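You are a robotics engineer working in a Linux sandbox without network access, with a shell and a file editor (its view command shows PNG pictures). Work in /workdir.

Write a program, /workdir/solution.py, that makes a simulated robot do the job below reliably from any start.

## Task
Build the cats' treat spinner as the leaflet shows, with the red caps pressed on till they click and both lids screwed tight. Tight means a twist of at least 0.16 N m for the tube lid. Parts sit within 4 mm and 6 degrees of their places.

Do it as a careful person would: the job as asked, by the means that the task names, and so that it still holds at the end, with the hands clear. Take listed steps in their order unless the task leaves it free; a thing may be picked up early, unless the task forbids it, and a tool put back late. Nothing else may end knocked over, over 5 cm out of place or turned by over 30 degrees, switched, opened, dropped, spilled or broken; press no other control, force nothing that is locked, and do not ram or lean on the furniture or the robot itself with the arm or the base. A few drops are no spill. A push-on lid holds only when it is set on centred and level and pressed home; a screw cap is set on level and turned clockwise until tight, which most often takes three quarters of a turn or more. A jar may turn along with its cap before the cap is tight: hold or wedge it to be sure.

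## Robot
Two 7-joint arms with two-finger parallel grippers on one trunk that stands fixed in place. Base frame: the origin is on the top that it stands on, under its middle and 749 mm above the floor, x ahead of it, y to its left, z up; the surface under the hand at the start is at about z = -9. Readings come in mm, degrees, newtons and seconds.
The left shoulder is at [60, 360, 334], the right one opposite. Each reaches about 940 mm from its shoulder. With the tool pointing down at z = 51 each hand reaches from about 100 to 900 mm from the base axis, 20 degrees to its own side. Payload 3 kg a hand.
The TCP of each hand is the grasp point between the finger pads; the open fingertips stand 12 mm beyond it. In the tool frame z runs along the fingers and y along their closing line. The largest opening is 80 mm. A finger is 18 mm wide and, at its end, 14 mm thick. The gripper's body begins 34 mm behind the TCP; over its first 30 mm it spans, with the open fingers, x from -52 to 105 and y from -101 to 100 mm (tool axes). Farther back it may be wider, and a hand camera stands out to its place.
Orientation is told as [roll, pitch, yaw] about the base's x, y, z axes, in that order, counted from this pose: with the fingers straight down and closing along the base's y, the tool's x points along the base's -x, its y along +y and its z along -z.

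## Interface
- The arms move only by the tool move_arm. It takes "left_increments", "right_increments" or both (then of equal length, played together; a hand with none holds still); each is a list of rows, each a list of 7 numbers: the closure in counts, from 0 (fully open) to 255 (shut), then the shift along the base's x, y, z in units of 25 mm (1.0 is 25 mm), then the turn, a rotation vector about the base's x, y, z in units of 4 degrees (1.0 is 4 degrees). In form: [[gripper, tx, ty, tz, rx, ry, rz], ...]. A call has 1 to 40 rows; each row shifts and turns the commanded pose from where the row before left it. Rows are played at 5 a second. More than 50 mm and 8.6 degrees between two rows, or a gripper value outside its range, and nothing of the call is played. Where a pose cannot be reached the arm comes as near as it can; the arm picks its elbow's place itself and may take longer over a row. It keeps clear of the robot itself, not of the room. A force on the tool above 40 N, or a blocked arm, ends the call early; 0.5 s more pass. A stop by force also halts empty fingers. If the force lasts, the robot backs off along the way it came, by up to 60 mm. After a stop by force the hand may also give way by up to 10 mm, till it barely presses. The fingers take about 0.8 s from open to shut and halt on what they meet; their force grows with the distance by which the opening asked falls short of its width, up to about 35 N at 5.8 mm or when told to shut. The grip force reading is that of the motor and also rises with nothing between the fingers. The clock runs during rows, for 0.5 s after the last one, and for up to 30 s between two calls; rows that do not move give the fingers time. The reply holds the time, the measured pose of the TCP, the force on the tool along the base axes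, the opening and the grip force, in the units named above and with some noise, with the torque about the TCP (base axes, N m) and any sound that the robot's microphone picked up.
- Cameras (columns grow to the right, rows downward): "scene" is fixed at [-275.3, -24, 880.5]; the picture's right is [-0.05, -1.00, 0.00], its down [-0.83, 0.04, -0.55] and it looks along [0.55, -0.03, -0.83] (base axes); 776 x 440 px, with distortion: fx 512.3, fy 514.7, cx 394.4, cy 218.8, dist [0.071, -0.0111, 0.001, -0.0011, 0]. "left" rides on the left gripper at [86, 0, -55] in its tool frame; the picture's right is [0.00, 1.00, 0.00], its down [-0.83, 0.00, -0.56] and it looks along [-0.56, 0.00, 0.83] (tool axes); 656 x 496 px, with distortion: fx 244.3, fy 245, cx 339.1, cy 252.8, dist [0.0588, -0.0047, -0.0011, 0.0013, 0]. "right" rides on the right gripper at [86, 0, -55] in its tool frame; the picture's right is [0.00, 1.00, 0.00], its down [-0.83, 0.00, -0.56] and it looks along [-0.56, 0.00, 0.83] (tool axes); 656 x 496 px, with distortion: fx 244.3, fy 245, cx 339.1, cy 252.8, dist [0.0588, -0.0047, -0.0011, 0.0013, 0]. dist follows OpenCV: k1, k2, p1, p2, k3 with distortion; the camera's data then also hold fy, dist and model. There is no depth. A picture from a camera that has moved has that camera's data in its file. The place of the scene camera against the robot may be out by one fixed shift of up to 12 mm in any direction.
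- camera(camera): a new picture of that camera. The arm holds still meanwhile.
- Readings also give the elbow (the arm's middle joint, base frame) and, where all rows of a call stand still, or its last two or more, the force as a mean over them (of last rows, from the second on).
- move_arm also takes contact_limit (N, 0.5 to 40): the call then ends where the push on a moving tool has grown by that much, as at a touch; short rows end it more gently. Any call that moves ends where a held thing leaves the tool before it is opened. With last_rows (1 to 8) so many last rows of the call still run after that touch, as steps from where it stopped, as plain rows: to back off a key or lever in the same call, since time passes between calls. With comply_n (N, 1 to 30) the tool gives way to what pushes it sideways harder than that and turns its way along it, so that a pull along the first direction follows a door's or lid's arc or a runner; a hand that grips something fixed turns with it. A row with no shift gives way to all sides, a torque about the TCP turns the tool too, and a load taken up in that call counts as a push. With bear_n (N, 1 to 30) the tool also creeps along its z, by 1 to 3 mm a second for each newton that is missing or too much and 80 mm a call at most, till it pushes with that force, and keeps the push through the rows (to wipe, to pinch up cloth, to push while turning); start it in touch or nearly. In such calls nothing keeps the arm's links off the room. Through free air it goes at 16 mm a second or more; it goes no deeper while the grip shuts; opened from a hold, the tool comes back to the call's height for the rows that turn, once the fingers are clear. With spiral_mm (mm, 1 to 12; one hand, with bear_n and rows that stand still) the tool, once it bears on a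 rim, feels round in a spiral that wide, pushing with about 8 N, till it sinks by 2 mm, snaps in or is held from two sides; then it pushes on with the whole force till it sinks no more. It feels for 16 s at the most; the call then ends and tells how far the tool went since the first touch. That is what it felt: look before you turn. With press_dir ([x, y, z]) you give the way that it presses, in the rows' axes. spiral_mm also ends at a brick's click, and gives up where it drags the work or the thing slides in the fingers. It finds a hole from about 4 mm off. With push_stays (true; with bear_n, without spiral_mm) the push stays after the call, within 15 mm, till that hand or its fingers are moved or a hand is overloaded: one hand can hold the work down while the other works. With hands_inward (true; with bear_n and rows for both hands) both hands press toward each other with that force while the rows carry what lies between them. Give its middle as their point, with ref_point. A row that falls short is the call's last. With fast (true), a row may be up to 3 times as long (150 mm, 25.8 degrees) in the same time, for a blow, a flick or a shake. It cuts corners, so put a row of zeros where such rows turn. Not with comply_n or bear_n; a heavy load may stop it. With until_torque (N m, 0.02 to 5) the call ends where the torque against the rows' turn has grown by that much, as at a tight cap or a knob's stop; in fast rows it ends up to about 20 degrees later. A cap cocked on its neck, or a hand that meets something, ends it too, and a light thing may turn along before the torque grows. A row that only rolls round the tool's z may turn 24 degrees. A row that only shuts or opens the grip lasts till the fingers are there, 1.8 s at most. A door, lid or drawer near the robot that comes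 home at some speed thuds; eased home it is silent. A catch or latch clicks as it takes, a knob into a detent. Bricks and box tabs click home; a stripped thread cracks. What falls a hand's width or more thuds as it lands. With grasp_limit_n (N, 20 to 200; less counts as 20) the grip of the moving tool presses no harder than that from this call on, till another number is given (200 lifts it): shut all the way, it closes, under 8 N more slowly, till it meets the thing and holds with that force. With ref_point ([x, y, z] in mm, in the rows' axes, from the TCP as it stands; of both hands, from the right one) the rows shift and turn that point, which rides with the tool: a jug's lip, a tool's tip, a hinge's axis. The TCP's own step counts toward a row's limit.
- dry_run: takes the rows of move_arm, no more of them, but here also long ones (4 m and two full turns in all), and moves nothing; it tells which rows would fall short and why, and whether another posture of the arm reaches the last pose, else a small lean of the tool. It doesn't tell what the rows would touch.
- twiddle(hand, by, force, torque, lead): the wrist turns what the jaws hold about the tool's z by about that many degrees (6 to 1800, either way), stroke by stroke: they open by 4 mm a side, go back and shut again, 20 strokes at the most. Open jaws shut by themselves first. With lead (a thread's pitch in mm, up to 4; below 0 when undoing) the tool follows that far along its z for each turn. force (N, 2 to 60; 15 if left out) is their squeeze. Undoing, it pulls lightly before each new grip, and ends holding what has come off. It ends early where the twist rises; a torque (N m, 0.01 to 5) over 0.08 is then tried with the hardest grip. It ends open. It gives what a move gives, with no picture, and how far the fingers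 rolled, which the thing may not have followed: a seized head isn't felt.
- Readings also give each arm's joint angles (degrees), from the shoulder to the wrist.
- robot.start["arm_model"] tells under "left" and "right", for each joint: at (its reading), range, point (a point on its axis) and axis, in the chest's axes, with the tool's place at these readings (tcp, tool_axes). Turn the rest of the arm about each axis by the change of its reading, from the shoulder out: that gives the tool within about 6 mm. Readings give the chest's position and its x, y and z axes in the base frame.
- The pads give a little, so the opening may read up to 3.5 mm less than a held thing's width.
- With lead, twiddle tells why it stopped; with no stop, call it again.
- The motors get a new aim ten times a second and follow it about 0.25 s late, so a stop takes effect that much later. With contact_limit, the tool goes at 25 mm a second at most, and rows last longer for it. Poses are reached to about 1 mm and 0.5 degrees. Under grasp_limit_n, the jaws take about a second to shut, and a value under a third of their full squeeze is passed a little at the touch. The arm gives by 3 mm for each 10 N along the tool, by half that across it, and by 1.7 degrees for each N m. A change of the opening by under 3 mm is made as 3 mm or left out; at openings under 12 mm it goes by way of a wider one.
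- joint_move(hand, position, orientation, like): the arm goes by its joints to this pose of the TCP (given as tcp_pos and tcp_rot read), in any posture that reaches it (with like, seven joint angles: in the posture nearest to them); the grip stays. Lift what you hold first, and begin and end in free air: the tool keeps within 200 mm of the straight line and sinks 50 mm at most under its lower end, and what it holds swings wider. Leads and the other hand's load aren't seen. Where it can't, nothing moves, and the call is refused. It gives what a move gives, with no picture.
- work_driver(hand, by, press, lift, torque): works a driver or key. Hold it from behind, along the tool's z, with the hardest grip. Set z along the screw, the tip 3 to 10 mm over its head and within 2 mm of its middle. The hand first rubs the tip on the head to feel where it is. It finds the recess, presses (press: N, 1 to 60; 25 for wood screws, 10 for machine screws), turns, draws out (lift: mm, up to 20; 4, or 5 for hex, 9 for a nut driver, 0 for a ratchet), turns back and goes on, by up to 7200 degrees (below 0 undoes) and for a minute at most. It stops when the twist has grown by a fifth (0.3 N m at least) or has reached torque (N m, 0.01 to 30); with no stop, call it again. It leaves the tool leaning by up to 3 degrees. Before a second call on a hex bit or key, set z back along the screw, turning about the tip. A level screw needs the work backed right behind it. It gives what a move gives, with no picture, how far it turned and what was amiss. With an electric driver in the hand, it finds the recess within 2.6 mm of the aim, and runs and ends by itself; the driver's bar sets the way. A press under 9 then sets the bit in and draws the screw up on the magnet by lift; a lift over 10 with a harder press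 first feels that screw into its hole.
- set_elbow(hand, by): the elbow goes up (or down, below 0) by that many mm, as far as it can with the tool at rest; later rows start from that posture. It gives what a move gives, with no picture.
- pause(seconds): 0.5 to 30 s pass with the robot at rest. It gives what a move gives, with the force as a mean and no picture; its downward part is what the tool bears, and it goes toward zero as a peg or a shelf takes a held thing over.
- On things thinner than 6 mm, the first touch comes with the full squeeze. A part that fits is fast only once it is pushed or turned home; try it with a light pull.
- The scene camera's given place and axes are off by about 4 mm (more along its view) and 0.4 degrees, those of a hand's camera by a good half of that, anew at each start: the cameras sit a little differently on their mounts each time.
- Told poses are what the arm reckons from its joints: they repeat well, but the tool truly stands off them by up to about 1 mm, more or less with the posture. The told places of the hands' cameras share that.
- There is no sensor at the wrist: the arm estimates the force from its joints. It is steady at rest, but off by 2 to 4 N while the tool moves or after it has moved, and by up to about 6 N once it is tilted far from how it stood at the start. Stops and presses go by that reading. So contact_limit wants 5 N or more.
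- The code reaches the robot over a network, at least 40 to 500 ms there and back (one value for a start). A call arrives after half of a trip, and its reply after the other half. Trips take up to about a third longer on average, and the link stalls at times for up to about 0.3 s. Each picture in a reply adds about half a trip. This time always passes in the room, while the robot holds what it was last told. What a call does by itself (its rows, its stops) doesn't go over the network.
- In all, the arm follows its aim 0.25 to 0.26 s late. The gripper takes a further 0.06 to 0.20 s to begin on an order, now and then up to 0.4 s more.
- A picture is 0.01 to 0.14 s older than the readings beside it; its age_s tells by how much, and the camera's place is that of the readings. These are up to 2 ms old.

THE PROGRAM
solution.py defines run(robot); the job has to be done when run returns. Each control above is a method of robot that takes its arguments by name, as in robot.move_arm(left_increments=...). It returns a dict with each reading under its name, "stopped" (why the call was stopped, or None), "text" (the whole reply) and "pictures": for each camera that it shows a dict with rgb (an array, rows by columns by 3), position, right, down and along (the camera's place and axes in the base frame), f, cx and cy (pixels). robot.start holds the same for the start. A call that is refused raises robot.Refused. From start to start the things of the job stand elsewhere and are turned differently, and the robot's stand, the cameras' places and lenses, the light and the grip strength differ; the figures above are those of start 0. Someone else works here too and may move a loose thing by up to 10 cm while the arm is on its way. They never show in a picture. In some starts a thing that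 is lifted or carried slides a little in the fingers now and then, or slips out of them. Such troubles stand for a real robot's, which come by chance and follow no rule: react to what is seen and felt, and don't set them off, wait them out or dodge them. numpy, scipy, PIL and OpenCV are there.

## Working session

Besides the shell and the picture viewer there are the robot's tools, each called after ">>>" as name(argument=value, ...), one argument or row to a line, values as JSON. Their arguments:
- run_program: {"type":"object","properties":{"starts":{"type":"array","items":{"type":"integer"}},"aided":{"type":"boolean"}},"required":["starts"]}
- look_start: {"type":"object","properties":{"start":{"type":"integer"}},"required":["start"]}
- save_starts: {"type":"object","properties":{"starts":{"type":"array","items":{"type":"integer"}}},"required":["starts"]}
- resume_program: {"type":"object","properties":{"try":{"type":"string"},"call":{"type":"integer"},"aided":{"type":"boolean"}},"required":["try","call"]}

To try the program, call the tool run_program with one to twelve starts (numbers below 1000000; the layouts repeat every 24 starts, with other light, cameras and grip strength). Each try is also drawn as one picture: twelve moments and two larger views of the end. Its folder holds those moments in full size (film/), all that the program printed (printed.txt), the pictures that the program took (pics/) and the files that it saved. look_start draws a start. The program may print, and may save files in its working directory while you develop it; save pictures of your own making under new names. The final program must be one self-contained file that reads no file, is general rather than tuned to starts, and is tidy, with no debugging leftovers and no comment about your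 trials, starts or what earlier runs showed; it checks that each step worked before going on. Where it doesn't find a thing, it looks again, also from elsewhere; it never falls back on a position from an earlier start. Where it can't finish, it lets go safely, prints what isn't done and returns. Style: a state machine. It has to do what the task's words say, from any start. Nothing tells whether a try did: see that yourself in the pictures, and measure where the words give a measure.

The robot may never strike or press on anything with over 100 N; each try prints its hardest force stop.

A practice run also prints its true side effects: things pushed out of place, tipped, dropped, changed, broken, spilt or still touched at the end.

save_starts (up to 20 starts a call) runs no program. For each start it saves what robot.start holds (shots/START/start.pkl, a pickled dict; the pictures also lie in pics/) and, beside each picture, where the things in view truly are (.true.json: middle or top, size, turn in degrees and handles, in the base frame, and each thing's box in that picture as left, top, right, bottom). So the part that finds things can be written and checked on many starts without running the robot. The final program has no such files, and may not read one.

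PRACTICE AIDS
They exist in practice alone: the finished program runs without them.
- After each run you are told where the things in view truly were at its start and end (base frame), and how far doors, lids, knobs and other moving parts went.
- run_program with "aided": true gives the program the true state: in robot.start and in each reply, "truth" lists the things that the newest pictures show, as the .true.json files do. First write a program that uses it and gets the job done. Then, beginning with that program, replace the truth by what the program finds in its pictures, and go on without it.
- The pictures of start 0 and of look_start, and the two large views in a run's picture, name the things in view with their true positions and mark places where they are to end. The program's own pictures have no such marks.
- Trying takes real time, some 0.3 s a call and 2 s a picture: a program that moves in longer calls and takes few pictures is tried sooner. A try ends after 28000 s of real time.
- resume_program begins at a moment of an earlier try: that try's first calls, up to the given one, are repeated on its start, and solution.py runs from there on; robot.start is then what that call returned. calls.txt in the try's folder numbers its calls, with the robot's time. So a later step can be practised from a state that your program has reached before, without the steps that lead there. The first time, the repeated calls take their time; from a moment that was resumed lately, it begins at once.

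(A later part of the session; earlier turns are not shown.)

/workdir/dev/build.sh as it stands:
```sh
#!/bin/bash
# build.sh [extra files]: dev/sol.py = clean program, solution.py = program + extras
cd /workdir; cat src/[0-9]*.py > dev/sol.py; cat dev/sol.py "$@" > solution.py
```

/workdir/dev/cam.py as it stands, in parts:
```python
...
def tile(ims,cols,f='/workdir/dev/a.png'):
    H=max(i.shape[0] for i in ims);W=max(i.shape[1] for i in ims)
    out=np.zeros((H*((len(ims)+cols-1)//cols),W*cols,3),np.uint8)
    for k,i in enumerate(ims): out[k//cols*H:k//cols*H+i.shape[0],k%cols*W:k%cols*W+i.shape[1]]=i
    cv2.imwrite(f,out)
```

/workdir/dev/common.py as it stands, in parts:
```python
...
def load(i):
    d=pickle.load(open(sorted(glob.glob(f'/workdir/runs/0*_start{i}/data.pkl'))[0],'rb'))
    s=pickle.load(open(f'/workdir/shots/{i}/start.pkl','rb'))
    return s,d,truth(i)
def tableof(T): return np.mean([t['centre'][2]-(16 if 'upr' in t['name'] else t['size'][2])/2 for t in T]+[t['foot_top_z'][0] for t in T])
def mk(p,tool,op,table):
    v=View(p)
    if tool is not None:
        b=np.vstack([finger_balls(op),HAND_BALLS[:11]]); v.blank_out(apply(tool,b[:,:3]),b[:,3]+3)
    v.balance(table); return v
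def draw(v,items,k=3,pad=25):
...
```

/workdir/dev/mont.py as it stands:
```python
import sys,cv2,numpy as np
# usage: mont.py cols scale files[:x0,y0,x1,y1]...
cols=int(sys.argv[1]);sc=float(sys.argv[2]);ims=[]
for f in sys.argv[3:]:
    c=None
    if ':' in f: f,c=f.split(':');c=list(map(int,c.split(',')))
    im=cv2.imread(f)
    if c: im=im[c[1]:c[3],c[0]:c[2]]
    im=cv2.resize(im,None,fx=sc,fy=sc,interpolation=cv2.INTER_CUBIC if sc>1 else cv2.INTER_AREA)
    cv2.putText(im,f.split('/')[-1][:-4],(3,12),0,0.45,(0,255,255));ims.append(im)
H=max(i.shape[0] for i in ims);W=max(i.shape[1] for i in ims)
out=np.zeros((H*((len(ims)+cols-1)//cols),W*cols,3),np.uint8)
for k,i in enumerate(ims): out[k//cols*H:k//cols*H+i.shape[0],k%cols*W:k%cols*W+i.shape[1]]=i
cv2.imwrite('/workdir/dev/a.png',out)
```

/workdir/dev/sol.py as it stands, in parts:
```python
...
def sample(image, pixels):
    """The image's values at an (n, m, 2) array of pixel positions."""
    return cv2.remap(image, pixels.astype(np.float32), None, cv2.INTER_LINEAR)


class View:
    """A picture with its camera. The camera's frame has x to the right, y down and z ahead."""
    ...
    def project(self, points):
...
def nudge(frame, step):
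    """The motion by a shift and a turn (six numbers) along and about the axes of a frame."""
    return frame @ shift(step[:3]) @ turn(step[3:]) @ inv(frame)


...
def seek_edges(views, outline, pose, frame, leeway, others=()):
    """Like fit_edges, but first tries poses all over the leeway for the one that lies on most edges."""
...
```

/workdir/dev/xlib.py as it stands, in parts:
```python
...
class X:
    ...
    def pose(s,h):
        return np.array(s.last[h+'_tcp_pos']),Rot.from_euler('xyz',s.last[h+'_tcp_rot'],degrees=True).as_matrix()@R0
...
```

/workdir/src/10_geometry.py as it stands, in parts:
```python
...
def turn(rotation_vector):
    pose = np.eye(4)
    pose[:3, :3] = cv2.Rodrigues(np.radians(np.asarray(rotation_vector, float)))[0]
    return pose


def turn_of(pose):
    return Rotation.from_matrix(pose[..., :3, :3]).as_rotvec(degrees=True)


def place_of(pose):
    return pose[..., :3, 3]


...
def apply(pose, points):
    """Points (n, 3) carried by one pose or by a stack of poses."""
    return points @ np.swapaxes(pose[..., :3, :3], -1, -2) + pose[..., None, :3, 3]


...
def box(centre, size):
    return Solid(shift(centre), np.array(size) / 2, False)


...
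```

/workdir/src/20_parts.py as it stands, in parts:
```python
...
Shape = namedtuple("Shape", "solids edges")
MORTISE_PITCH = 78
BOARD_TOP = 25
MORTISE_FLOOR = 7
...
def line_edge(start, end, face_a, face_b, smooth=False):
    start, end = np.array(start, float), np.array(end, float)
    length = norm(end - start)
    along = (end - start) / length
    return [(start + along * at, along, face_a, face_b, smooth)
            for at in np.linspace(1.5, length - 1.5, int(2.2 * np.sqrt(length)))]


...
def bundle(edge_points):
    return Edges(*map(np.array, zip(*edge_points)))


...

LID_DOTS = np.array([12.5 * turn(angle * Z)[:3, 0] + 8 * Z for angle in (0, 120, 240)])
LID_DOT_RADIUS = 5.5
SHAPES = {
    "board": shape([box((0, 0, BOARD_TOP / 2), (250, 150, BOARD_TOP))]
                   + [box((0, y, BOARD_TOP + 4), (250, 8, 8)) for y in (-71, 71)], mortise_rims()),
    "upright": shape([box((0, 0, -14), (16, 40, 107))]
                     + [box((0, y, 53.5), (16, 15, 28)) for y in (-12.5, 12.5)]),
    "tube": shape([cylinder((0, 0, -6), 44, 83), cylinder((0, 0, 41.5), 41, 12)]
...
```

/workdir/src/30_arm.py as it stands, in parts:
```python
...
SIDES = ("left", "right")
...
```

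View /workdir/dev/a.png

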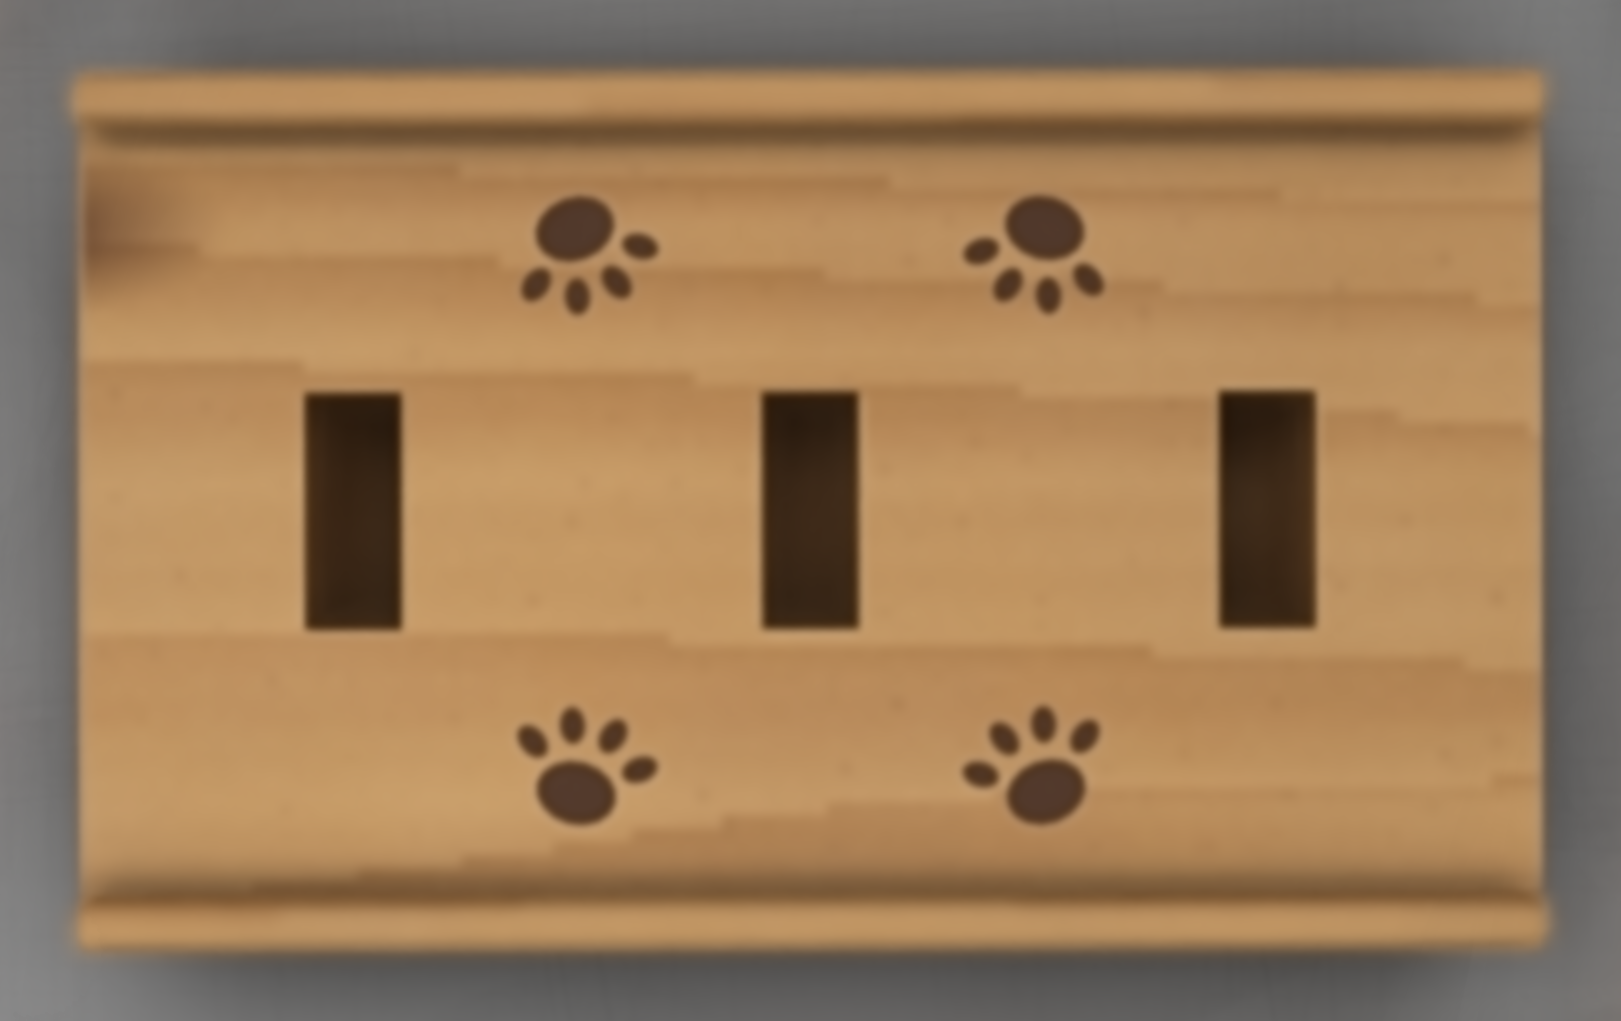

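```bash
cd /workdir/dev && cat > t5.py <<'EOF'
from common import *
from scipy.optimize import least_squares
obs,Bs,pts,sol=pickle.load(open('ba.pkl','rb'))
pts=(pts-pts.mean(0))*78/76.2; pts[:,2]=25.1
pts=apply(turn(0.12*Z),pts)
for fixz in (0,1):
  for i in range(13):
    def res(x):
        r=[];m=[];Bb=nudge(Bs[i],np.r_[x[12:15],0,0,x[15]])@Bs[i]
        for j,sd,v,p0,px in obs:
            if j!=i: continue
            k=SIDES.index(sd)*6; v.pose=p0@nudge(np.eye(4),x[k:k+6]); e=v.project(apply(Bb,pts))-px
            r+=list(((e-e.mean(0))/.2).ravel());m+=list(e.mean(0)/.5)
        res.m=np.std(m)*.5
        return np.r_[r,m,x[:3]/15,x[3:6]/1,x[6:9]/15,x[9:12]/1,x[14]*fixz/.1]
    r=least_squares(res,np.zeros(16)); sol[i]=r.x
    print(i,r.x,round(np.sqrt(np.mean(r.fun**2)),3),round(res.m,2))
  print(np.mean(list(sol.values()),0));print(np.std(list(sol.values()),0))
pickle.dump((obs,Bs,pts,sol),open('ba2.pkl','wb'));print(pts)
for i in range(0,13,3):
  s,d,T=load(i)
  for sd in SIDES:
    p,t=[(p,t) for tag,s_,p,t,o in d if s_==sd][0]; M=inv(t)@View(p).pose; print(i,sd,place_of(M),turn_of(M),p['f'],p['fy'],p['cx'],p['cy'])
EOF
time python t5.py
```

```text
0 [ 0.32 -3.77 -3.93 -0.23 -0.15  0.09  0.44 -1.78 -6.26  0.08  0.06  0.27  0.46 -0.11  2.9   0.14] 0.288 0.16
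1 [-1.99 -1.11 -3.24 -0.09  0.21  0.12  1.49  0.36  0.05 -0.03  0.25  0.06 -0.02  0.36  1.64  0.53] 0.295 0.22
2 [ 4.24 -2.34 -4.49  0.05 -0.07  0.19 -0.33  0.15 -2.72 -0.27  0.15 -0.01  0.37 -0.64  2.32 -0.25] 0.299 0.21
3 [-1.27 -1.47 -1.23 -0.22  0.11 -0.18  3.9   0.4  -0.56 -0.14 -0.12  0.17 -0.43 -0.28  2.83 -0.18] 0.272 0.21
4 [ 2.11 -3.58  1.63 -0.13  0.12  0.12  1.49 -0.02  6.2   0.06  0.05 -0.24  0.05  0.4   0.43  0.19] 0.294 0.26
5 [-1.49 -2.38 -0.6  -0.06  0.06  0.16 -0.11  0.52 -0.52  0.27 -0.17  0.02  0.1   0.54  1.34 -0.44] 0.318 0.27
6 [-0.87 -2.26 -2.65 -0.15 -0.11  0.28  3.06  2.76 -2.64 -0.04  0.02 -0.05  0.52 -0.08  2.8  -0.43] 0.283 0.19
7 [ 2.48 -2.18 -4.83 -0.12  0.07 -0.27  0.85  1.21  3.6  -0.04  0.18  0.25 -0.08  0.84  4.15 -0.18] 0.339 0.23
8 [-0.62  0.02  0.56 -0.24  0.46 -0.06  1.45  0.02  0.07 -0.03  0.32 -0.3  -0.13 -0.34  1.99 -0.36] 0.291 0.15
9 [-0.91 -0.72 -2.69 -0.38 -0.15  0.03  1.43  1.23 -2.55  0.13  0.13 -0.27 -0.01 -0.18  1.71 -0.48] 0.242 0.15
10 [-1.31 -2.14 -4.09 -0.11 -0.03  0.49  0.05  1.33  0.32 -0.04  0.17  0.04  0.   -0.39  2.61 -0.35] 0.285 0.22
11 [ 1.   -1.    0.49 -0.16 -0.04  0.31  3.18 -0.01 -1.63 -0.04  0.08  0.02 -0.36  0.31 -0.59  0.22] 0.241 0.14
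12 [-0.77  0.56  1.71 -0.29  0.03 -0.05 -0.27 -0.08 -6.85 -0.24 -0.02 -0.05 -0.13 -0.13  3.12  0.03] 0.346 0.25
[ 0.07 -1.72 -1.8  -0.16  0.04  0.1   1.28  0.47 -1.04 -0.03  0.08 -0.01  0.03  0.02  2.1  -0.12]
[1.79 1.22 2.26 0.11 0.16 0.2  1.33 1.01 3.37 0.14 0.13 0.17 0.27 0.41 1.18 0.3 ]
0 [ 0.28 -5.32 -1.46 -0.3  -0.13  0.08  0.43 -2.28 -3.84  0.    0.06  0.26  0.44 -0.14  0.08  0.15] 0.397 0.43
1 [-2.   -1.93 -1.85 -0.12  0.21  0.12  1.46 -0.27  1.39 -0.07  0.24  0.06  0.03  0.44  0.06  0.54] 0.34 0.42
2 [ 4.25 -3.46 -2.51  0.02 -0.07  0.19 -0.39 -0.76 -0.83 -0.32  0.14 -0.01  0.48 -0.55  0.08 -0.25] 0.381 0.52
3 [-1.25 -2.82  1.19 -0.25  0.1  -0.18  3.8  -0.71  1.75 -0.2  -0.11  0.17 -0.29 -0.18  0.1  -0.19] 0.398 0.46
4 [ 2.12 -3.8   2.01 -0.14  0.12  0.13  1.49 -0.24  6.58  0.05  0.05 -0.24  0.06  0.41  0.    0.18] 0.295 0.26
5 [-1.46 -3.08  0.54 -0.09  0.06  0.17 -0.1  -0.1   0.58  0.22 -0.18  0.02  0.17  0.52  0.04 -0.45] 0.341 0.4
6 [-0.87 -3.61 -0.26 -0.19 -0.11  0.28  2.97  1.68 -0.36 -0.09  0.02 -0.05  0.39 -0.19  0.1  -0.43] 0.398 0.47
7 [ 2.49 -4.26 -1.16 -0.17  0.07 -0.25  0.62  2.25  7.6  -0.04  0.19  0.26 -0.18  1.12  0.01 -0.2 ] 0.369 0.27
8 [-0.63 -0.95  2.25 -0.27  0.46 -0.07  1.4  -0.76  1.68 -0.07  0.32 -0.31 -0.22 -0.42  0.07 -0.35] 0.355 0.45
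9 [-0.81 -1.08 -1.15 -0.39 -0.16  0.04  1.58  1.64 -0.91  0.13  0.13 -0.27  0.01 -0.37  0.03 -0.49] 0.282 0.32
10 [-1.3  -3.3  -2.04 -0.19 -0.04  0.49  0.12  0.93  2.49 -0.09  0.16  0.04 -0.1  -0.35  0.14 -0.34] 0.445 0.58
11 [ 0.99 -0.69 -0.02 -0.14 -0.04  0.31  3.19  0.28 -2.14 -0.04  0.08  0.02 -0.34  0.29 -0.01  0.22] 0.243 0.13
12 [-0.73 -1.02  4.37 -0.34  0.03 -0.05 -0.39 -1.28 -4.3  -0.3  -0.02 -0.04  0.02 -0.24  0.11  0.03] 0.463 0.54
[ 0.08 -2.72 -0.01 -0.2   0.04  0.1   1.24  0.03  0.75 -0.06  0.08 -0.01  0.04  0.03  0.06 -0.12]
[1.78 1.4  1.93 0.11 0.16 0.2  1.33 1.24 3.37 0.15 0.13 0.17 0.26 0.47 0.04 0.3 ]
[[-40.16 -47.99  25.1 ]
 [ 40.08 -48.02  25.1 ]
 [-28.92 -45.08  25.1 ]
 [ 29.23 -44.14  25.1 ]
 [-32.99 -39.    25.1 ]
 [-46.72 -38.62  25.1 ]
 [ 47.49 -39.23  25.1 ]
 [ 33.79 -38.38  25.1 ]
 [-39.69 -36.6   25.1 ]
 [ 40.68 -36.59  25.1 ]
 [-40.67  36.61  25.1 ]
 [ 39.69  36.56  25.1 ]
 [-33.79  38.45  25.1 ]
 [ 46.71  38.63  25.1 ]
 [-47.46  39.29  25.1 ]
 [ 33.    39.    25.1 ]
 [-29.23  44.15  25.1 ]
 [-40.13  47.91  25.1 ]
 [ 40.15  47.96  25.1 ]
 [ 28.94  45.07  25.1 ]]
0 left [ 84.35  -0.87 -55.55] [-26.84 -26.62  87.1 ] 244.3 245.0 339.1 252.8
0 right [ 85.6   -1.32 -54.22] [-26.72 -26.66  87.07] 244.3 245.0 339.1 252.8
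3 left [ 84.57  -0.55 -55.53] [-26.81 -26.85  87.08] 244.3 245.0 339.1 252.8
3 right [ 85.77  -1.06 -53.98] [-26.77 -26.65  87.14] 244.3 245.0 339.1 252.8
6 left [ 84.28  -0.24 -54.57] [-26.87 -26.81  87.08] 244.3 245.0 339.1 252.8
6 right [ 85.95  -1.76 -53.72] [-26.69 -26.7   87.  ] 244.3 245.0 339.1 252.8
9 left [ 84.51  -0.75 -55.21] [-26.92 -26.93  87.05] 244.3 245.0 339.1 252.8
9 right [ 85.74  -1.33 -53.59] [-26.7  -26.79  87.06] 244.3 245.0 339.1 252.8
12 left [ 84.74  -0.52 -55.43] [-26.88 -26.89  87.03] 244.3 245.0 339.1 252.8
12 right [ 85.74  -1.17 -53.86] [-26.74 -26.87  87.  ] 244.3 245.0 339.1 252.8
real	0m2.103s
user	0m2.197s
sys	0m0.102s
```

```bash
cd /workdir/dev && sed -i 's/for fixz in (0,1):/for fixz in (0.25,):/; s/pts\[:,2\]=25.1/pts[:,2]=27.1/' t5.py && python t5.py | head -15 && cat > t6.py <<'EOF'
from common import *
obs,Bs,pts,sol=pickle.load(open('ba2.pkl','rb'))
ims=[]
for i in (1,4):
  s,d,T=load(i)
  for sd in SIDES:
    for tag,s_,p,t,o in d:
      if s_==sd and tag in('f20','board') : M=inv(t)@View(p).pose; print(i,sd,tag,place_of(M),o)
    for tg in ('board','f20'):
      p=[p for tag,s_,p,t,o in d if s_==sd and tag==tg][0]
      if sd=='left': ims.append(cv2.resize(p['rgb'][300:496,190:490,::-1],None,fx=3,fy=3,interpolation=cv2.INTER_CUBIC))
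tile(ims,2)
EOF
python t6.py
```

```text
0 [ 0.31 -4.11 -3.39 -0.25 -0.14  0.09  0.44 -1.89 -5.73  0.06  0.06  0.27  0.45 -0.11  0.28  0.14] 0.296 0.15
1 [-1.99 -0.99 -3.44 -0.08  0.21  0.12  1.5   0.45 -0.13 -0.03  0.25  0.06 -0.03  0.35 -0.14  0.53] 0.296 0.21
2 [ 4.24 -2.44 -4.31  0.05 -0.07  0.19 -0.33  0.07 -2.55 -0.27  0.15 -0.01  0.38 -0.63  0.12 -0.25] 0.3 0.22
3 [-1.26 -1.72 -0.77 -0.23  0.1  -0.18  3.88  0.19 -0.12 -0.15 -0.12  0.17 -0.4  -0.26  0.32 -0.19] 0.281 0.18
4 [ 2.1  -2.9   0.44 -0.11  0.12  0.12  1.51  0.68  5.02  0.08  0.04 -0.24  0.    0.34 -0.23  0.19] 0.304 0.27
5 [-1.5  -2.14 -0.99 -0.05  0.07  0.16 -0.11  0.73 -0.89  0.29 -0.17  0.02  0.08  0.54 -0.22 -0.44] 0.322 0.27
6 [-0.87 -2.51 -2.2  -0.16 -0.11  0.28  3.04  2.55 -2.21 -0.05  0.02 -0.05  0.5  -0.1   0.29 -0.43] 0.29 0.18
7 [ 2.48 -3.21 -3.02 -0.14  0.07 -0.26  0.74  1.72  5.58 -0.04  0.19  0.25 -0.13  0.98  0.11 -0.19] 0.347 0.23
8 [-0.62  0.02  0.55 -0.24  0.46 -0.06  1.45  0.02  0.06 -0.02  0.32 -0.3  -0.13 -0.34 -0.01 -0.36] 0.291 0.15
9 [-0.93 -0.67 -2.9  -0.38 -0.15  0.03  1.41  1.18 -2.78  0.13  0.13 -0.27 -0.01 -0.16 -0.06 -0.48] 0.243 0.16
10 [-1.31 -2.29 -3.83 -0.12 -0.03  0.49  0.06  1.28  0.6  -0.04  0.17  0.04 -0.01 -0.39  0.29 -0.35] 0.291 0.21
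11 [ 0.96  0.18 -1.47 -0.11 -0.03  0.31  3.22  1.12 -3.6  -0.01  0.07  0.02 -0.27  0.22 -0.35  0.23] 0.273 0.16
12 [-0.76  0.18  2.34 -0.3   0.03 -0.05 -0.3  -0.36 -6.24 -0.26 -0.02 -0.05 -0.09 -0.15  0.4   0.03] 0.358 0.24
[ 0.07 -1.74 -1.77 -0.16  0.04  0.1   1.27  0.59 -1.   -0.02  0.08 -0.01  0.03  0.02  0.06 -0.12]
[1.79 1.33 1.92 0.11 0.16 0.2  1.34 1.04 3.38 0.14 0.13 0.18 0.26 0.42 0.24 0.3 ]
1 left f20 [ 84.1   -0.69 -55.44] 20.2
1 left board [ 84.56  -0.63 -55.15] 80.1
1 left board [ 84.24  -0.24 -55.75] 80.1
1 left board [ 84.31  -0.52 -55.12] 80.1
1 left board [ 84.38  -0.33 -55.84] 80.1
1 right f20 [ 85.85  -1.38 -53.65] 20.2
1 right board [ 86.21  -1.26 -53.75] 80.1
1 right board [ 85.89  -1.31 -53.94] 80.1
1 right board [ 85.94  -1.62 -53.93] 80.1
1 right board [ 86.18  -1.41 -53.92] 80.1
4 left f20 [ 84.4   -0.72 -55.24] 20.1
4 left board [ 84.43  -0.63 -55.45] 79.9
4 left board [ 84.13  -0.64 -55.58] 79.9
4 left board [ 84.44  -0.45 -55.41] 79.9
4 left board [ 84.48  -0.48 -55.23] 79.9
4 right f20 [ 86.03  -1.24 -53.9 ] 20.1
4 right board [ 86.    -1.41 -53.65] 79.6
4 right board [ 86.09  -1.39 -53.39] 79.6
4 right board [ 86.01  -1.17 -53.95] 79.6
4 right board [ 86.12  -1.25 -54.  ] 79.6
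```

View /workdir/dev/a.png

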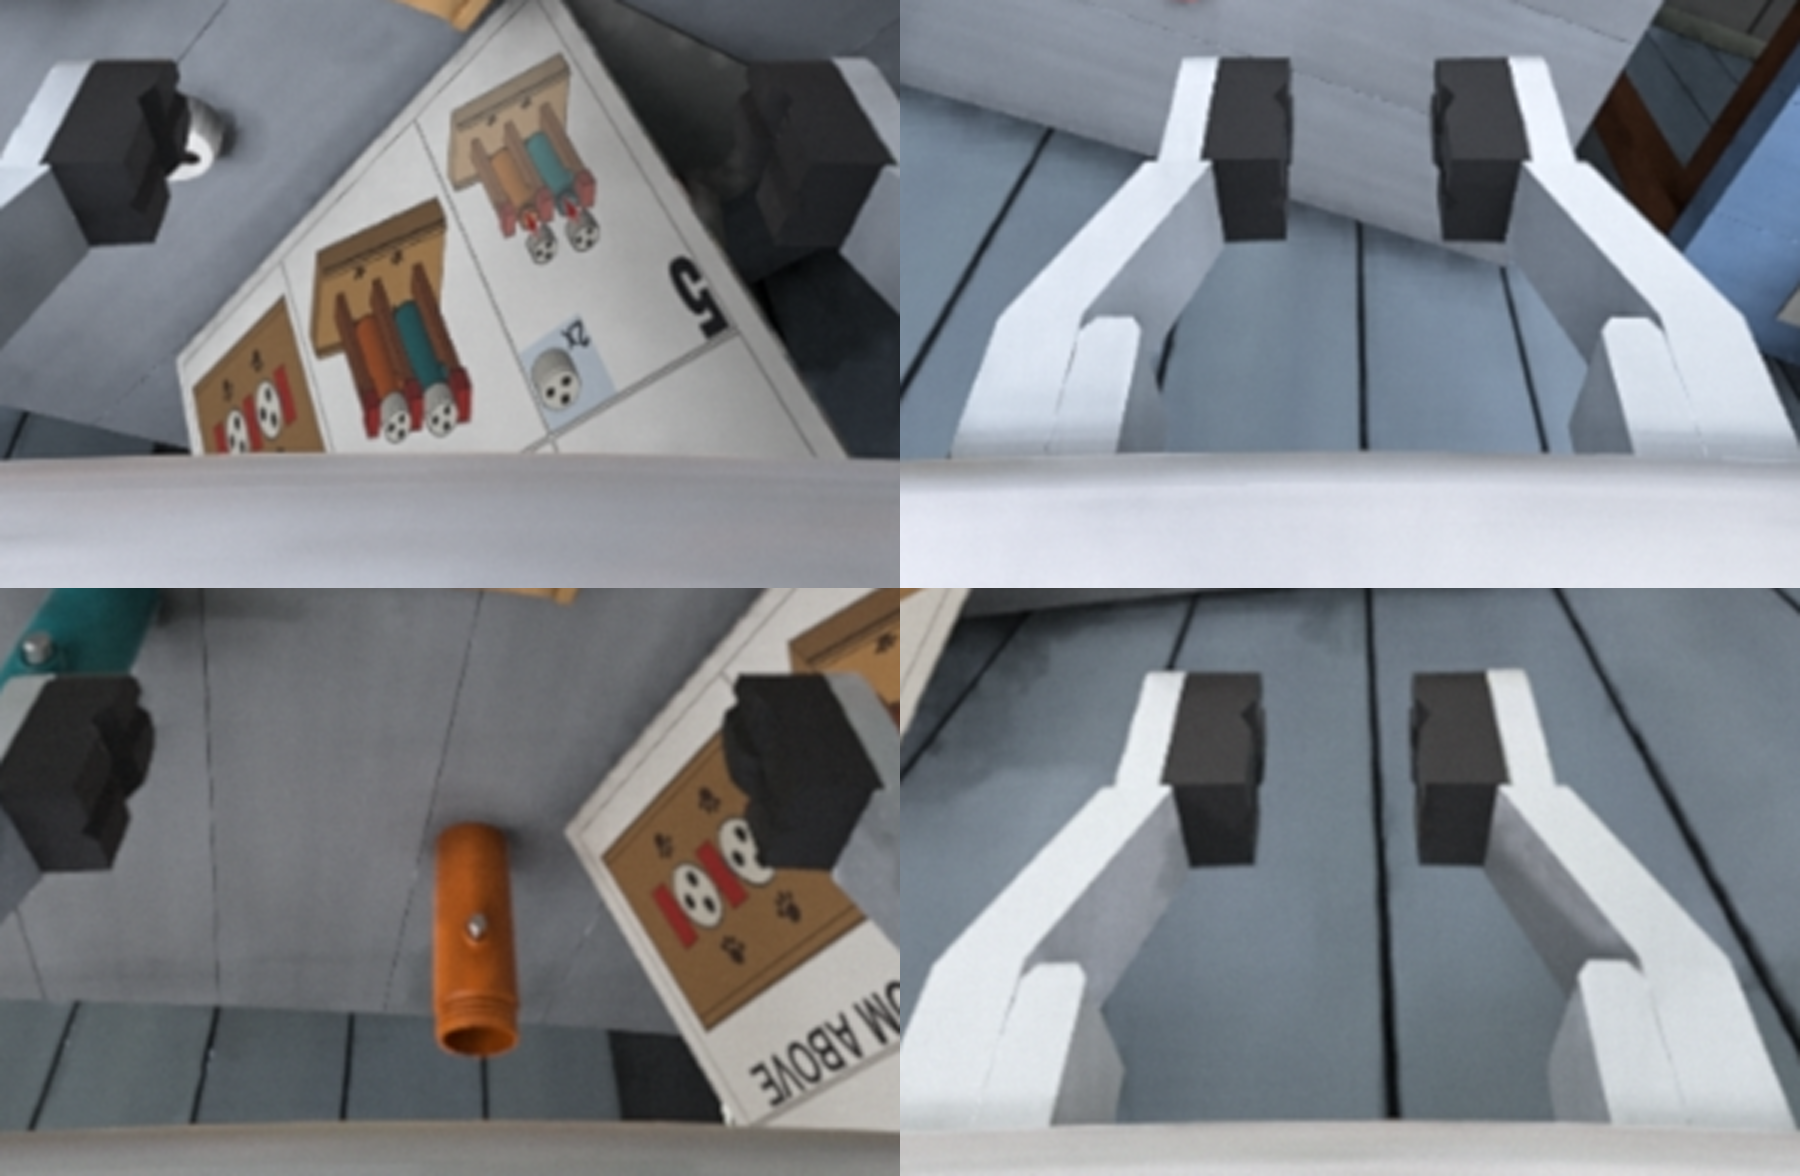

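```bash
cd /workdir/dev && cat > t6.py <<'EOF'
from common import *
obs,Bs,pts,sol=pickle.load(open('ba2.pkl','rb'))
k=14
yy,zz=np.meshgrid(np.arange(-10*k,32*k+1)/k,-np.arange(-15*k,35*k+1)/k)
acc={80:[],20:[]}
for i in (0,1,2,3,4,5,6,8,10,12):
  s,d,T=load(i)
  for sd in SIDES:
    for tg,o in (('board',80),('f20',20)):
      p,t=[(p,t) for tag,s_,p,t,_ in d if s_==sd and tag==tg][0]
      v=View(p); j=SIDES.index(sd)*6; v.pose=inv(t)@v.pose@nudge(np.eye(4),sol[i][j:j+6])
      for sg in(-1,1): acc[o].append(sample(v.rgb,v.project(np.stack([8.75+0*yy,sg*(o/2+yy),zz],-1))).astype(np.uint8))
ims=[]
for o in acc:
    im=np.median(acc[o],0)[...,::-1]; im=(255*(im/255)**.7).astype(np.uint8)
    im[((yy%5==0)&(np.round(zz*k)%3==0))|((zz%5==0)&(np.round(yy*k)%3==0))]=(0,255,0); im[(yy==0)|(zz==0)]=(255,255,0); ims.append(im)
tile(ims,2)
EOF
python t6.py
```

```text
(no output)
```

View /workdir/dev/a.png

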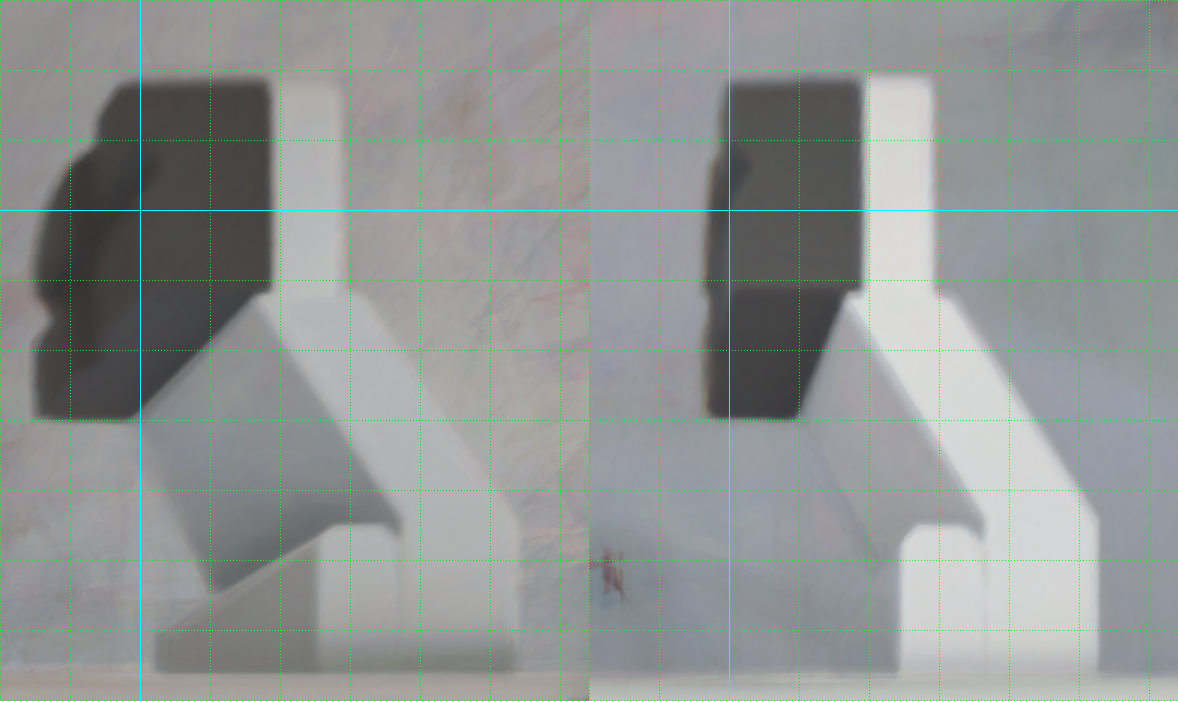

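```bash
cd /workdir && python - <<'EOF'
p='src/20_parts.py';s=open(p).read()
s=s.replace("BOARD_TOP = 25","BOARD_TOP = 27").replace("[box((0, y, BOARD_TOP + 4), (250, 8, 8)) for y in (-71, 71)]","[box((0, y, BOARD_TOP + 3), (246, 8, 6)) for y in (-69, 69)]")
s=s.replace('''LID_DOTS = ''','''def finger_edges():
    """The lines that the hand's camera sees on its wide open fingers, in the tool frame."""
    strokes = [[(8.75, 40, 9.3), (8.75, 49.35, 9.3), (8.75, 49.35, -5.7)],
               [(8.75, 48.5, -5.7), (-8.75, 48.5, -5.7), (-8.75, 40, -5.7)],
               [(8.75, 54.5, 9.3), (8.75, 54.5, -5.7)],
               [(8.75, 56, -6.2), (8.75, 67, -21.8), (8.75, 67, -31)],
               [(8.75, 52.7, -23), (8.75, 52.7, -31)]]
    for stroke, side in itertools.product(strokes, (-1, 1)):
        points = np.array(stroke) * (1, side, 1)
        for start, end in zip(points, points[1:]):
            yield from line_edge(start, end, X, X)


FINGERS = Shape([], bundle(finger_edges()))
LID_DOTS = ''',1)
open(p,'w').write(s)
EOF
dev/build.sh dev/collect.py; cd dev; cat > t7.py <<'EOF'
from common import *
obs,Bs,pts,sol=pickle.load(open('ba2.pkl','rb'))
E=[];cal={};ims=[]
for i in range(13):
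  s,d,T=load(i);tz=tableof(T)
  for sd in SIDES:
    vs=[]
    for tag,s_,p,t,o in d:
      if s_==sd and tag=='survey': v=View(p); v.pose=inv(t)@v.pose; vs.append(v)
    M=vs[0].pose
    f=seek_edges(vs,FINGERS,np.eye(4),M,[7,7,11,.05,.05,.2]); C=inv(M)@inv(f.pose)@M; cal[i,sd]=C
    f1=seek_edges(vs[:1],FINGERS,np.eye(4),M,[7,7,11,.05,.05,.2])
    j=SIDES.index(sd)*6; D=M@inv(nudge(np.eye(4),sol[i][j:j+6]))@inv(M)
    e=place_of(inv(D)@f.pose);E.append(e)
    B=Bs[i]@nudge(np.eye(4),np.r_[sol[i][12:15],0,0,sol[i][15]]);r=[]
    for tag,s_,p,t,o in d:
      if s_==sd and tag=='board':
        v=mk(p,t,o,tz);v.pose=v.pose@C; g=seek_edges([v],SHAPES['board'],Bs[i],B,[4,4,4,.3,.3,1]); r.append([*(place_of(g.pose)-place_of(B)),g.agreement])
    if i in(0,1,4) and sd=='left': ims.append(draw(v,[(SHAPES['board'],g.pose,())]))
    print(i,sd,place_of(C),round(f.agreement,2),'vsBA',e,'1view',place_of(inv(f1.pose)@f.pose),'board',np.mean(r,0),np.std(r,0))
print(np.mean(E,0),np.std(E,0)); pickle.dump(cal,open('cal.pkl','wb'));tile(ims,3)
EOF
time python t7.py
```

```text
0 left [-0.02 -3.95 -3.32] 0.86 vsBA [-0.05 -0.11 -0.33] 1view [-0.08  0.11  0.06] board [-0.05  0.19 -0.75  0.94] [0.71 0.59 0.24 0.03]
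0 right [ 0.66 -2.34 -5.22] 0.91 vsBA [-0.   -0.21 -0.56] 1view [ 0.2  -0.05  0.03] board [-0.2  -0.15 -0.98  0.93] [0.16 0.19 0.21 0.03]
1 left [-1.48 -0.83 -3.56] 0.9 vsBA [-0.01 -0.16  0.07] 1view [-0.2  -0.08  0.01] board [-0.08  0.18 -0.56  0.9 ] [0.35 0.26 0.25 0.03]
1 right [ 2.04  0.12 -0.42] 0.63 vsBA [-0.46 -0.18  0.02] 1view [-0.03  0.05  0.37] board [-0.27 -0.38 -0.29  0.94] [0.66 0.34 0.25 0.01]
2 left [ 4.13 -2.41 -4.25] 0.86 vsBA [ 0.13 -0.19  0.06] 1view [-0.06  0.24 -0.21] board [-0.11  0.07 -0.47  0.94] [0.32 0.14 0.15 0.02]
2 right [-0.22  0.42 -2.54] 0.87 vsBA [ 0.05  0.2  -0.2 ] 1view [0.16 0.04 0.16] board [-0.15 -0.73 -0.42  0.96] [0.5  0.43 0.37 0.01]
3 left [-0.96 -1.27 -0.7 ] 0.77 vsBA [ 0.21 -0.11 -0.12] 1view [0.04 0.   0.02] board [-0.24 -0.3  -0.69  0.95] [0.27 0.44 0.11 0.02]
3 right [3.5  0.23 0.38] 0.57 vsBA [ 0.2   0.1  -0.59] 1view [ 0.02 -0.19 -0.42] board [-0.19 -0.13 -1.1   0.95] [0.3  0.34 0.32 0.  ]
4 left [ 2.35 -2.69  0.65] 0.9 vsBA [ 0.2  -0.04 -0.19] 1view [-0.05 -0.03 -0.01] board [-0.15  0.16 -0.66  0.91] [0.35 0.2  0.07 0.03]
4 right [1.25 0.73 5.34] 0.83 vsBA [ 0.3   0.33 -0.1 ] 1view [-0.16  0.05  0.18] board [-0.2  -0.36 -0.7   0.95] [0.68 0.4  0.11 0.04]
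5 left [-1.35 -1.88 -1.74] 0.89 vsBA [-0.26 -0.21  0.69] 1view [ 0.14 -0.07 -0.07] board [0.04 0.28 0.22 0.93] [0.43 0.47 0.14 0.02]
5 right [-0.51  0.04 -0.92] 0.75 vsBA [-0.31  0.18  0.08] 1view [-0.19 -0.2   0.38] board [ 0.07 -0.06 -0.52  0.9 ] [0.56 0.37 0.21 0.01]
6 left [-1.01 -2.26 -2.57] 0.7 vsBA [-0.15 -0.08  0.21] 1view [ 0.04 -0.39 -0.59] board [-0.29 -0.16 -0.24  0.94] [0.4  0.57 0.06 0.03]
6 right [ 2.98  2.88 -2.23] 0.58 vsBA [0.22 0.09 0.14] 1view [-0.1   0.1  -0.17] board [ 0.1   0.14 -0.38  0.95] [0.1  0.2  0.13 0.03]
7 left [ 3.13 -2.57 -3.68] 0.62 vsBA [ 0.   -0.34  0.68] 1view [-0.12 -0.18  1.35] board [-0.05 -0.07  0.21  0.95] [0.56 0.41 0.03 0.02]
7 right [1.56 1.69 5.07] 0.66 vsBA [-0.34 -0.6   0.35] 1view [ 0.3  -0.25  0.01] board [-0.15  0.3   0.23  0.9 ] [0.21 0.07 0.03 0.  ]
8 left [0.09 0.26 0.8 ] 0.74 vsBA [ 0.12  0.14 -0.42] 1view [-0.15 -0.09  0.02] board [-0.06 -0.2  -0.97  0.91] [0.99 0.89 0.16 0.03]
8 right [ 2.46 -0.14  0.16] 0.69 vsBA [-0.1  -0.47 -0.19] 1view [ 0.27 -0.6   0.06] board [-0.02 -0.29 -0.68  0.92] [0.39 0.21 0.33 0.03]
9 left [-1.02 -0.24 -3.47] 0.83 vsBA [-0.34 -0.22  0.17] 1view [-0.07  0.07  0.13] board [-0.34 -0.49  0.12  0.89] [0.9  0.92 0.34 0.03]
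9 right [ 1.83  0.98 -2.77] 0.91 vsBA [-0.02 -0.12  0.1 ] 1view [ 0.15  0.13 -0.26] board [ 0.25  0.05 -0.69  0.89] [0.11 0.2  0.09 0.01]
10 left [-1.29 -2.07 -3.6 ] 0.92 vsBA [ 0.2  -0.28 -0.24] 1view [ 0.07  0.07 -0.18] board [-0.29  0.03 -0.81  0.92] [0.07 0.27 0.34 0.04]
10 right [0.49 1.33 1.22] 0.69 vsBA [ 0.35 -0.21 -0.53] 1view [-0.05  0.2   0.15] board [-0.26 -0.08 -0.93  0.91] [0.34 0.43 0.22 0.02]
11 left [ 0.7   0.08 -1.36] 0.95 vsBA [-0.12  0.11 -0.29] 1view [0.08 0.01 0.16] board [-0.14  0.2  -0.7   0.94] [0.46 0.51 0.05 0.03]
11 right [ 3.4   1.31 -3.78] 0.9 vsBA [ 0.06 -0.08  0.25] 1view [-0.11  0.05  0.14] board [ 0.14 -0.03 -0.24  0.93] [0.18 0.19 0.04 0.04]
12 left [-0.9   0.87  2.43] 0.77 vsBA [ 0.34  0.25 -0.1 ] 1view [-0.21  0.    0.18] board [-0.05 -0.2  -0.59  0.92] [0.47 0.5  0.09 0.02]
12 right [-0.35 -0.12 -6.3 ] 0.83 vsBA [-0.08 -0.02 -0.2 ] 1view [ 0.18 -0.1   0.  ] board [-0.39 -0.15 -0.54  0.91] [0.54 0.53 0.3  0.01]
[ 0.01 -0.09 -0.05] [0.22 0.22 0.32]
real	0m12.128s
user	0m23.404s
sys	0m0.464s
```

View /workdir/dev/a.png

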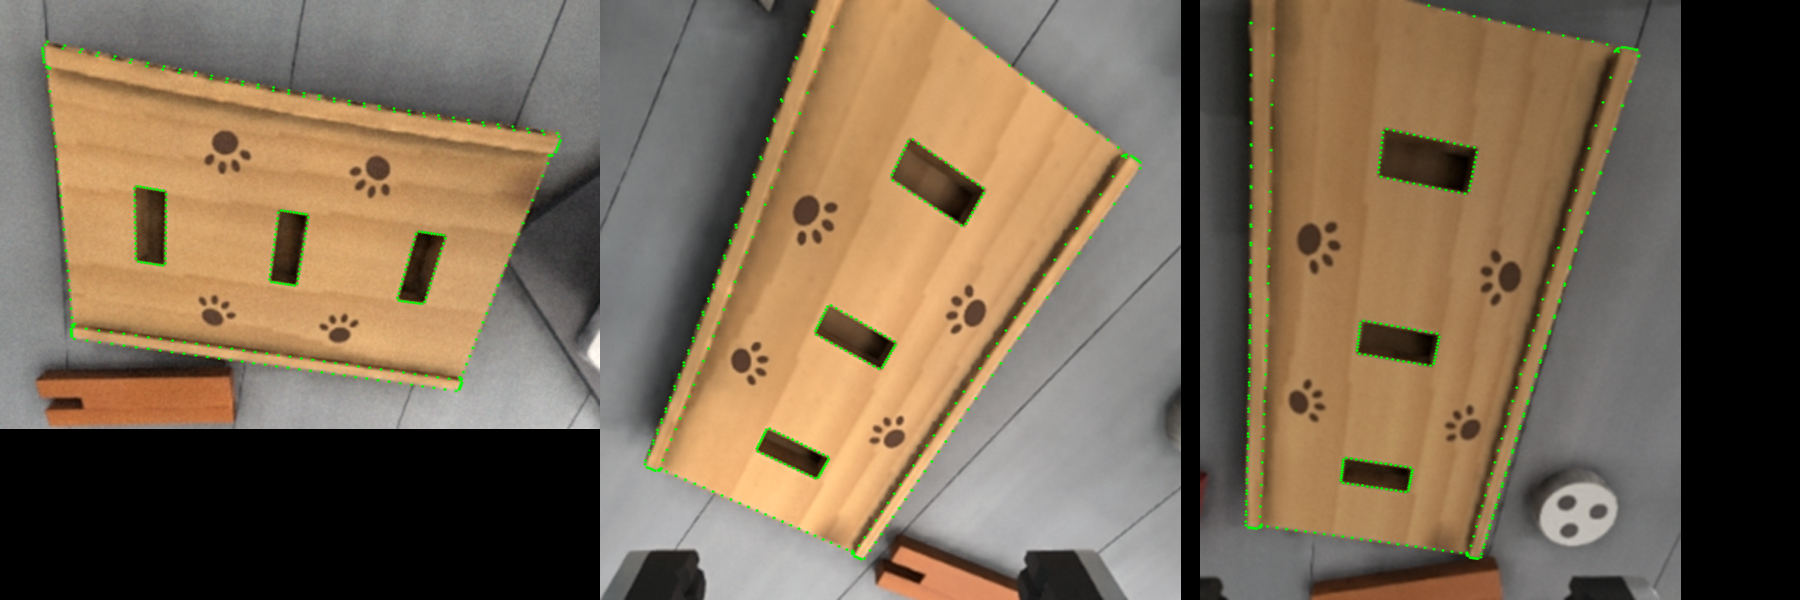

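```bash
cd /workdir
ls runs/00[4-7]*/pics/*.png | grep -v 000_ | grep -v scene | tr '\n' ' '; python dev/mont.py 8 0.35 $(ls runs/00[4-7]*/pics/*.png | grep -v 000_ | grep -v scene)
```

```text
runs/004_start1/pics/003_left.png runs/004_start1/pics/008_left.png runs/004_start1/pics/011_left.png runs/004_start1/pics/016_right.png runs/004_start1/pics/020_right.png runs/004_start1/pics/025_right.png runs/004_start1/pics/030_right.png runs/004_start1/pics/033_right.png runs/004_start1/pics/040_left.png runs/004_start1/pics/041_right.png runs/004_start1/pics/044_left.png runs/004_start1/pics/045_right.png runs/004_start1/pics/048_right.png runs/005_start1/pics/009_left.png runs/005_start1/pics/015_left.png runs/005_start1/pics/020_left.png runs/005_start1/pics/025_left.png runs/005_start1/pics/034_left.png runs/005_start1/pics/040_left.png runs/005_start1/pics/045_left.png runs/005_start1/pics/050_left.png runs/005_start1/pics/059_left.png runs/005_start1/pics/065_left.png runs/005_start1/pics/070_left.png runs/005_start1/pics/074_left.png runs/006_start1/pics/033_left.png runs/006_start1/pics/057_left.png runs/006_start1/pics/077_left.png runs/006_start1/pics/083_right.png runs/006_start1/pics/092_right.png runs/006_start1/pics/104_right.png runs/006_start1/pics/109_right.png runs/006_start1/pics/117_right.png runs/006_start1/pics/129_right.png runs/007_start1/pics/144_left.png runs/007_start1/pics/156_left.png runs/007_start1/pics/169_left.png runs/007_start1/pics/177_left.png runs/007_start1/pics/189_left.png runs/007_start1/pics/199_left.png runs/007_start1/pics/211_right.png runs/007_start1/pics/218_right.png runs/007_start1/pics/224_right.png runs/007_start1/pics/227_right.png runs/007_start1/pics/229_right.png runs/007_start1/pics/232_right.png 
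```

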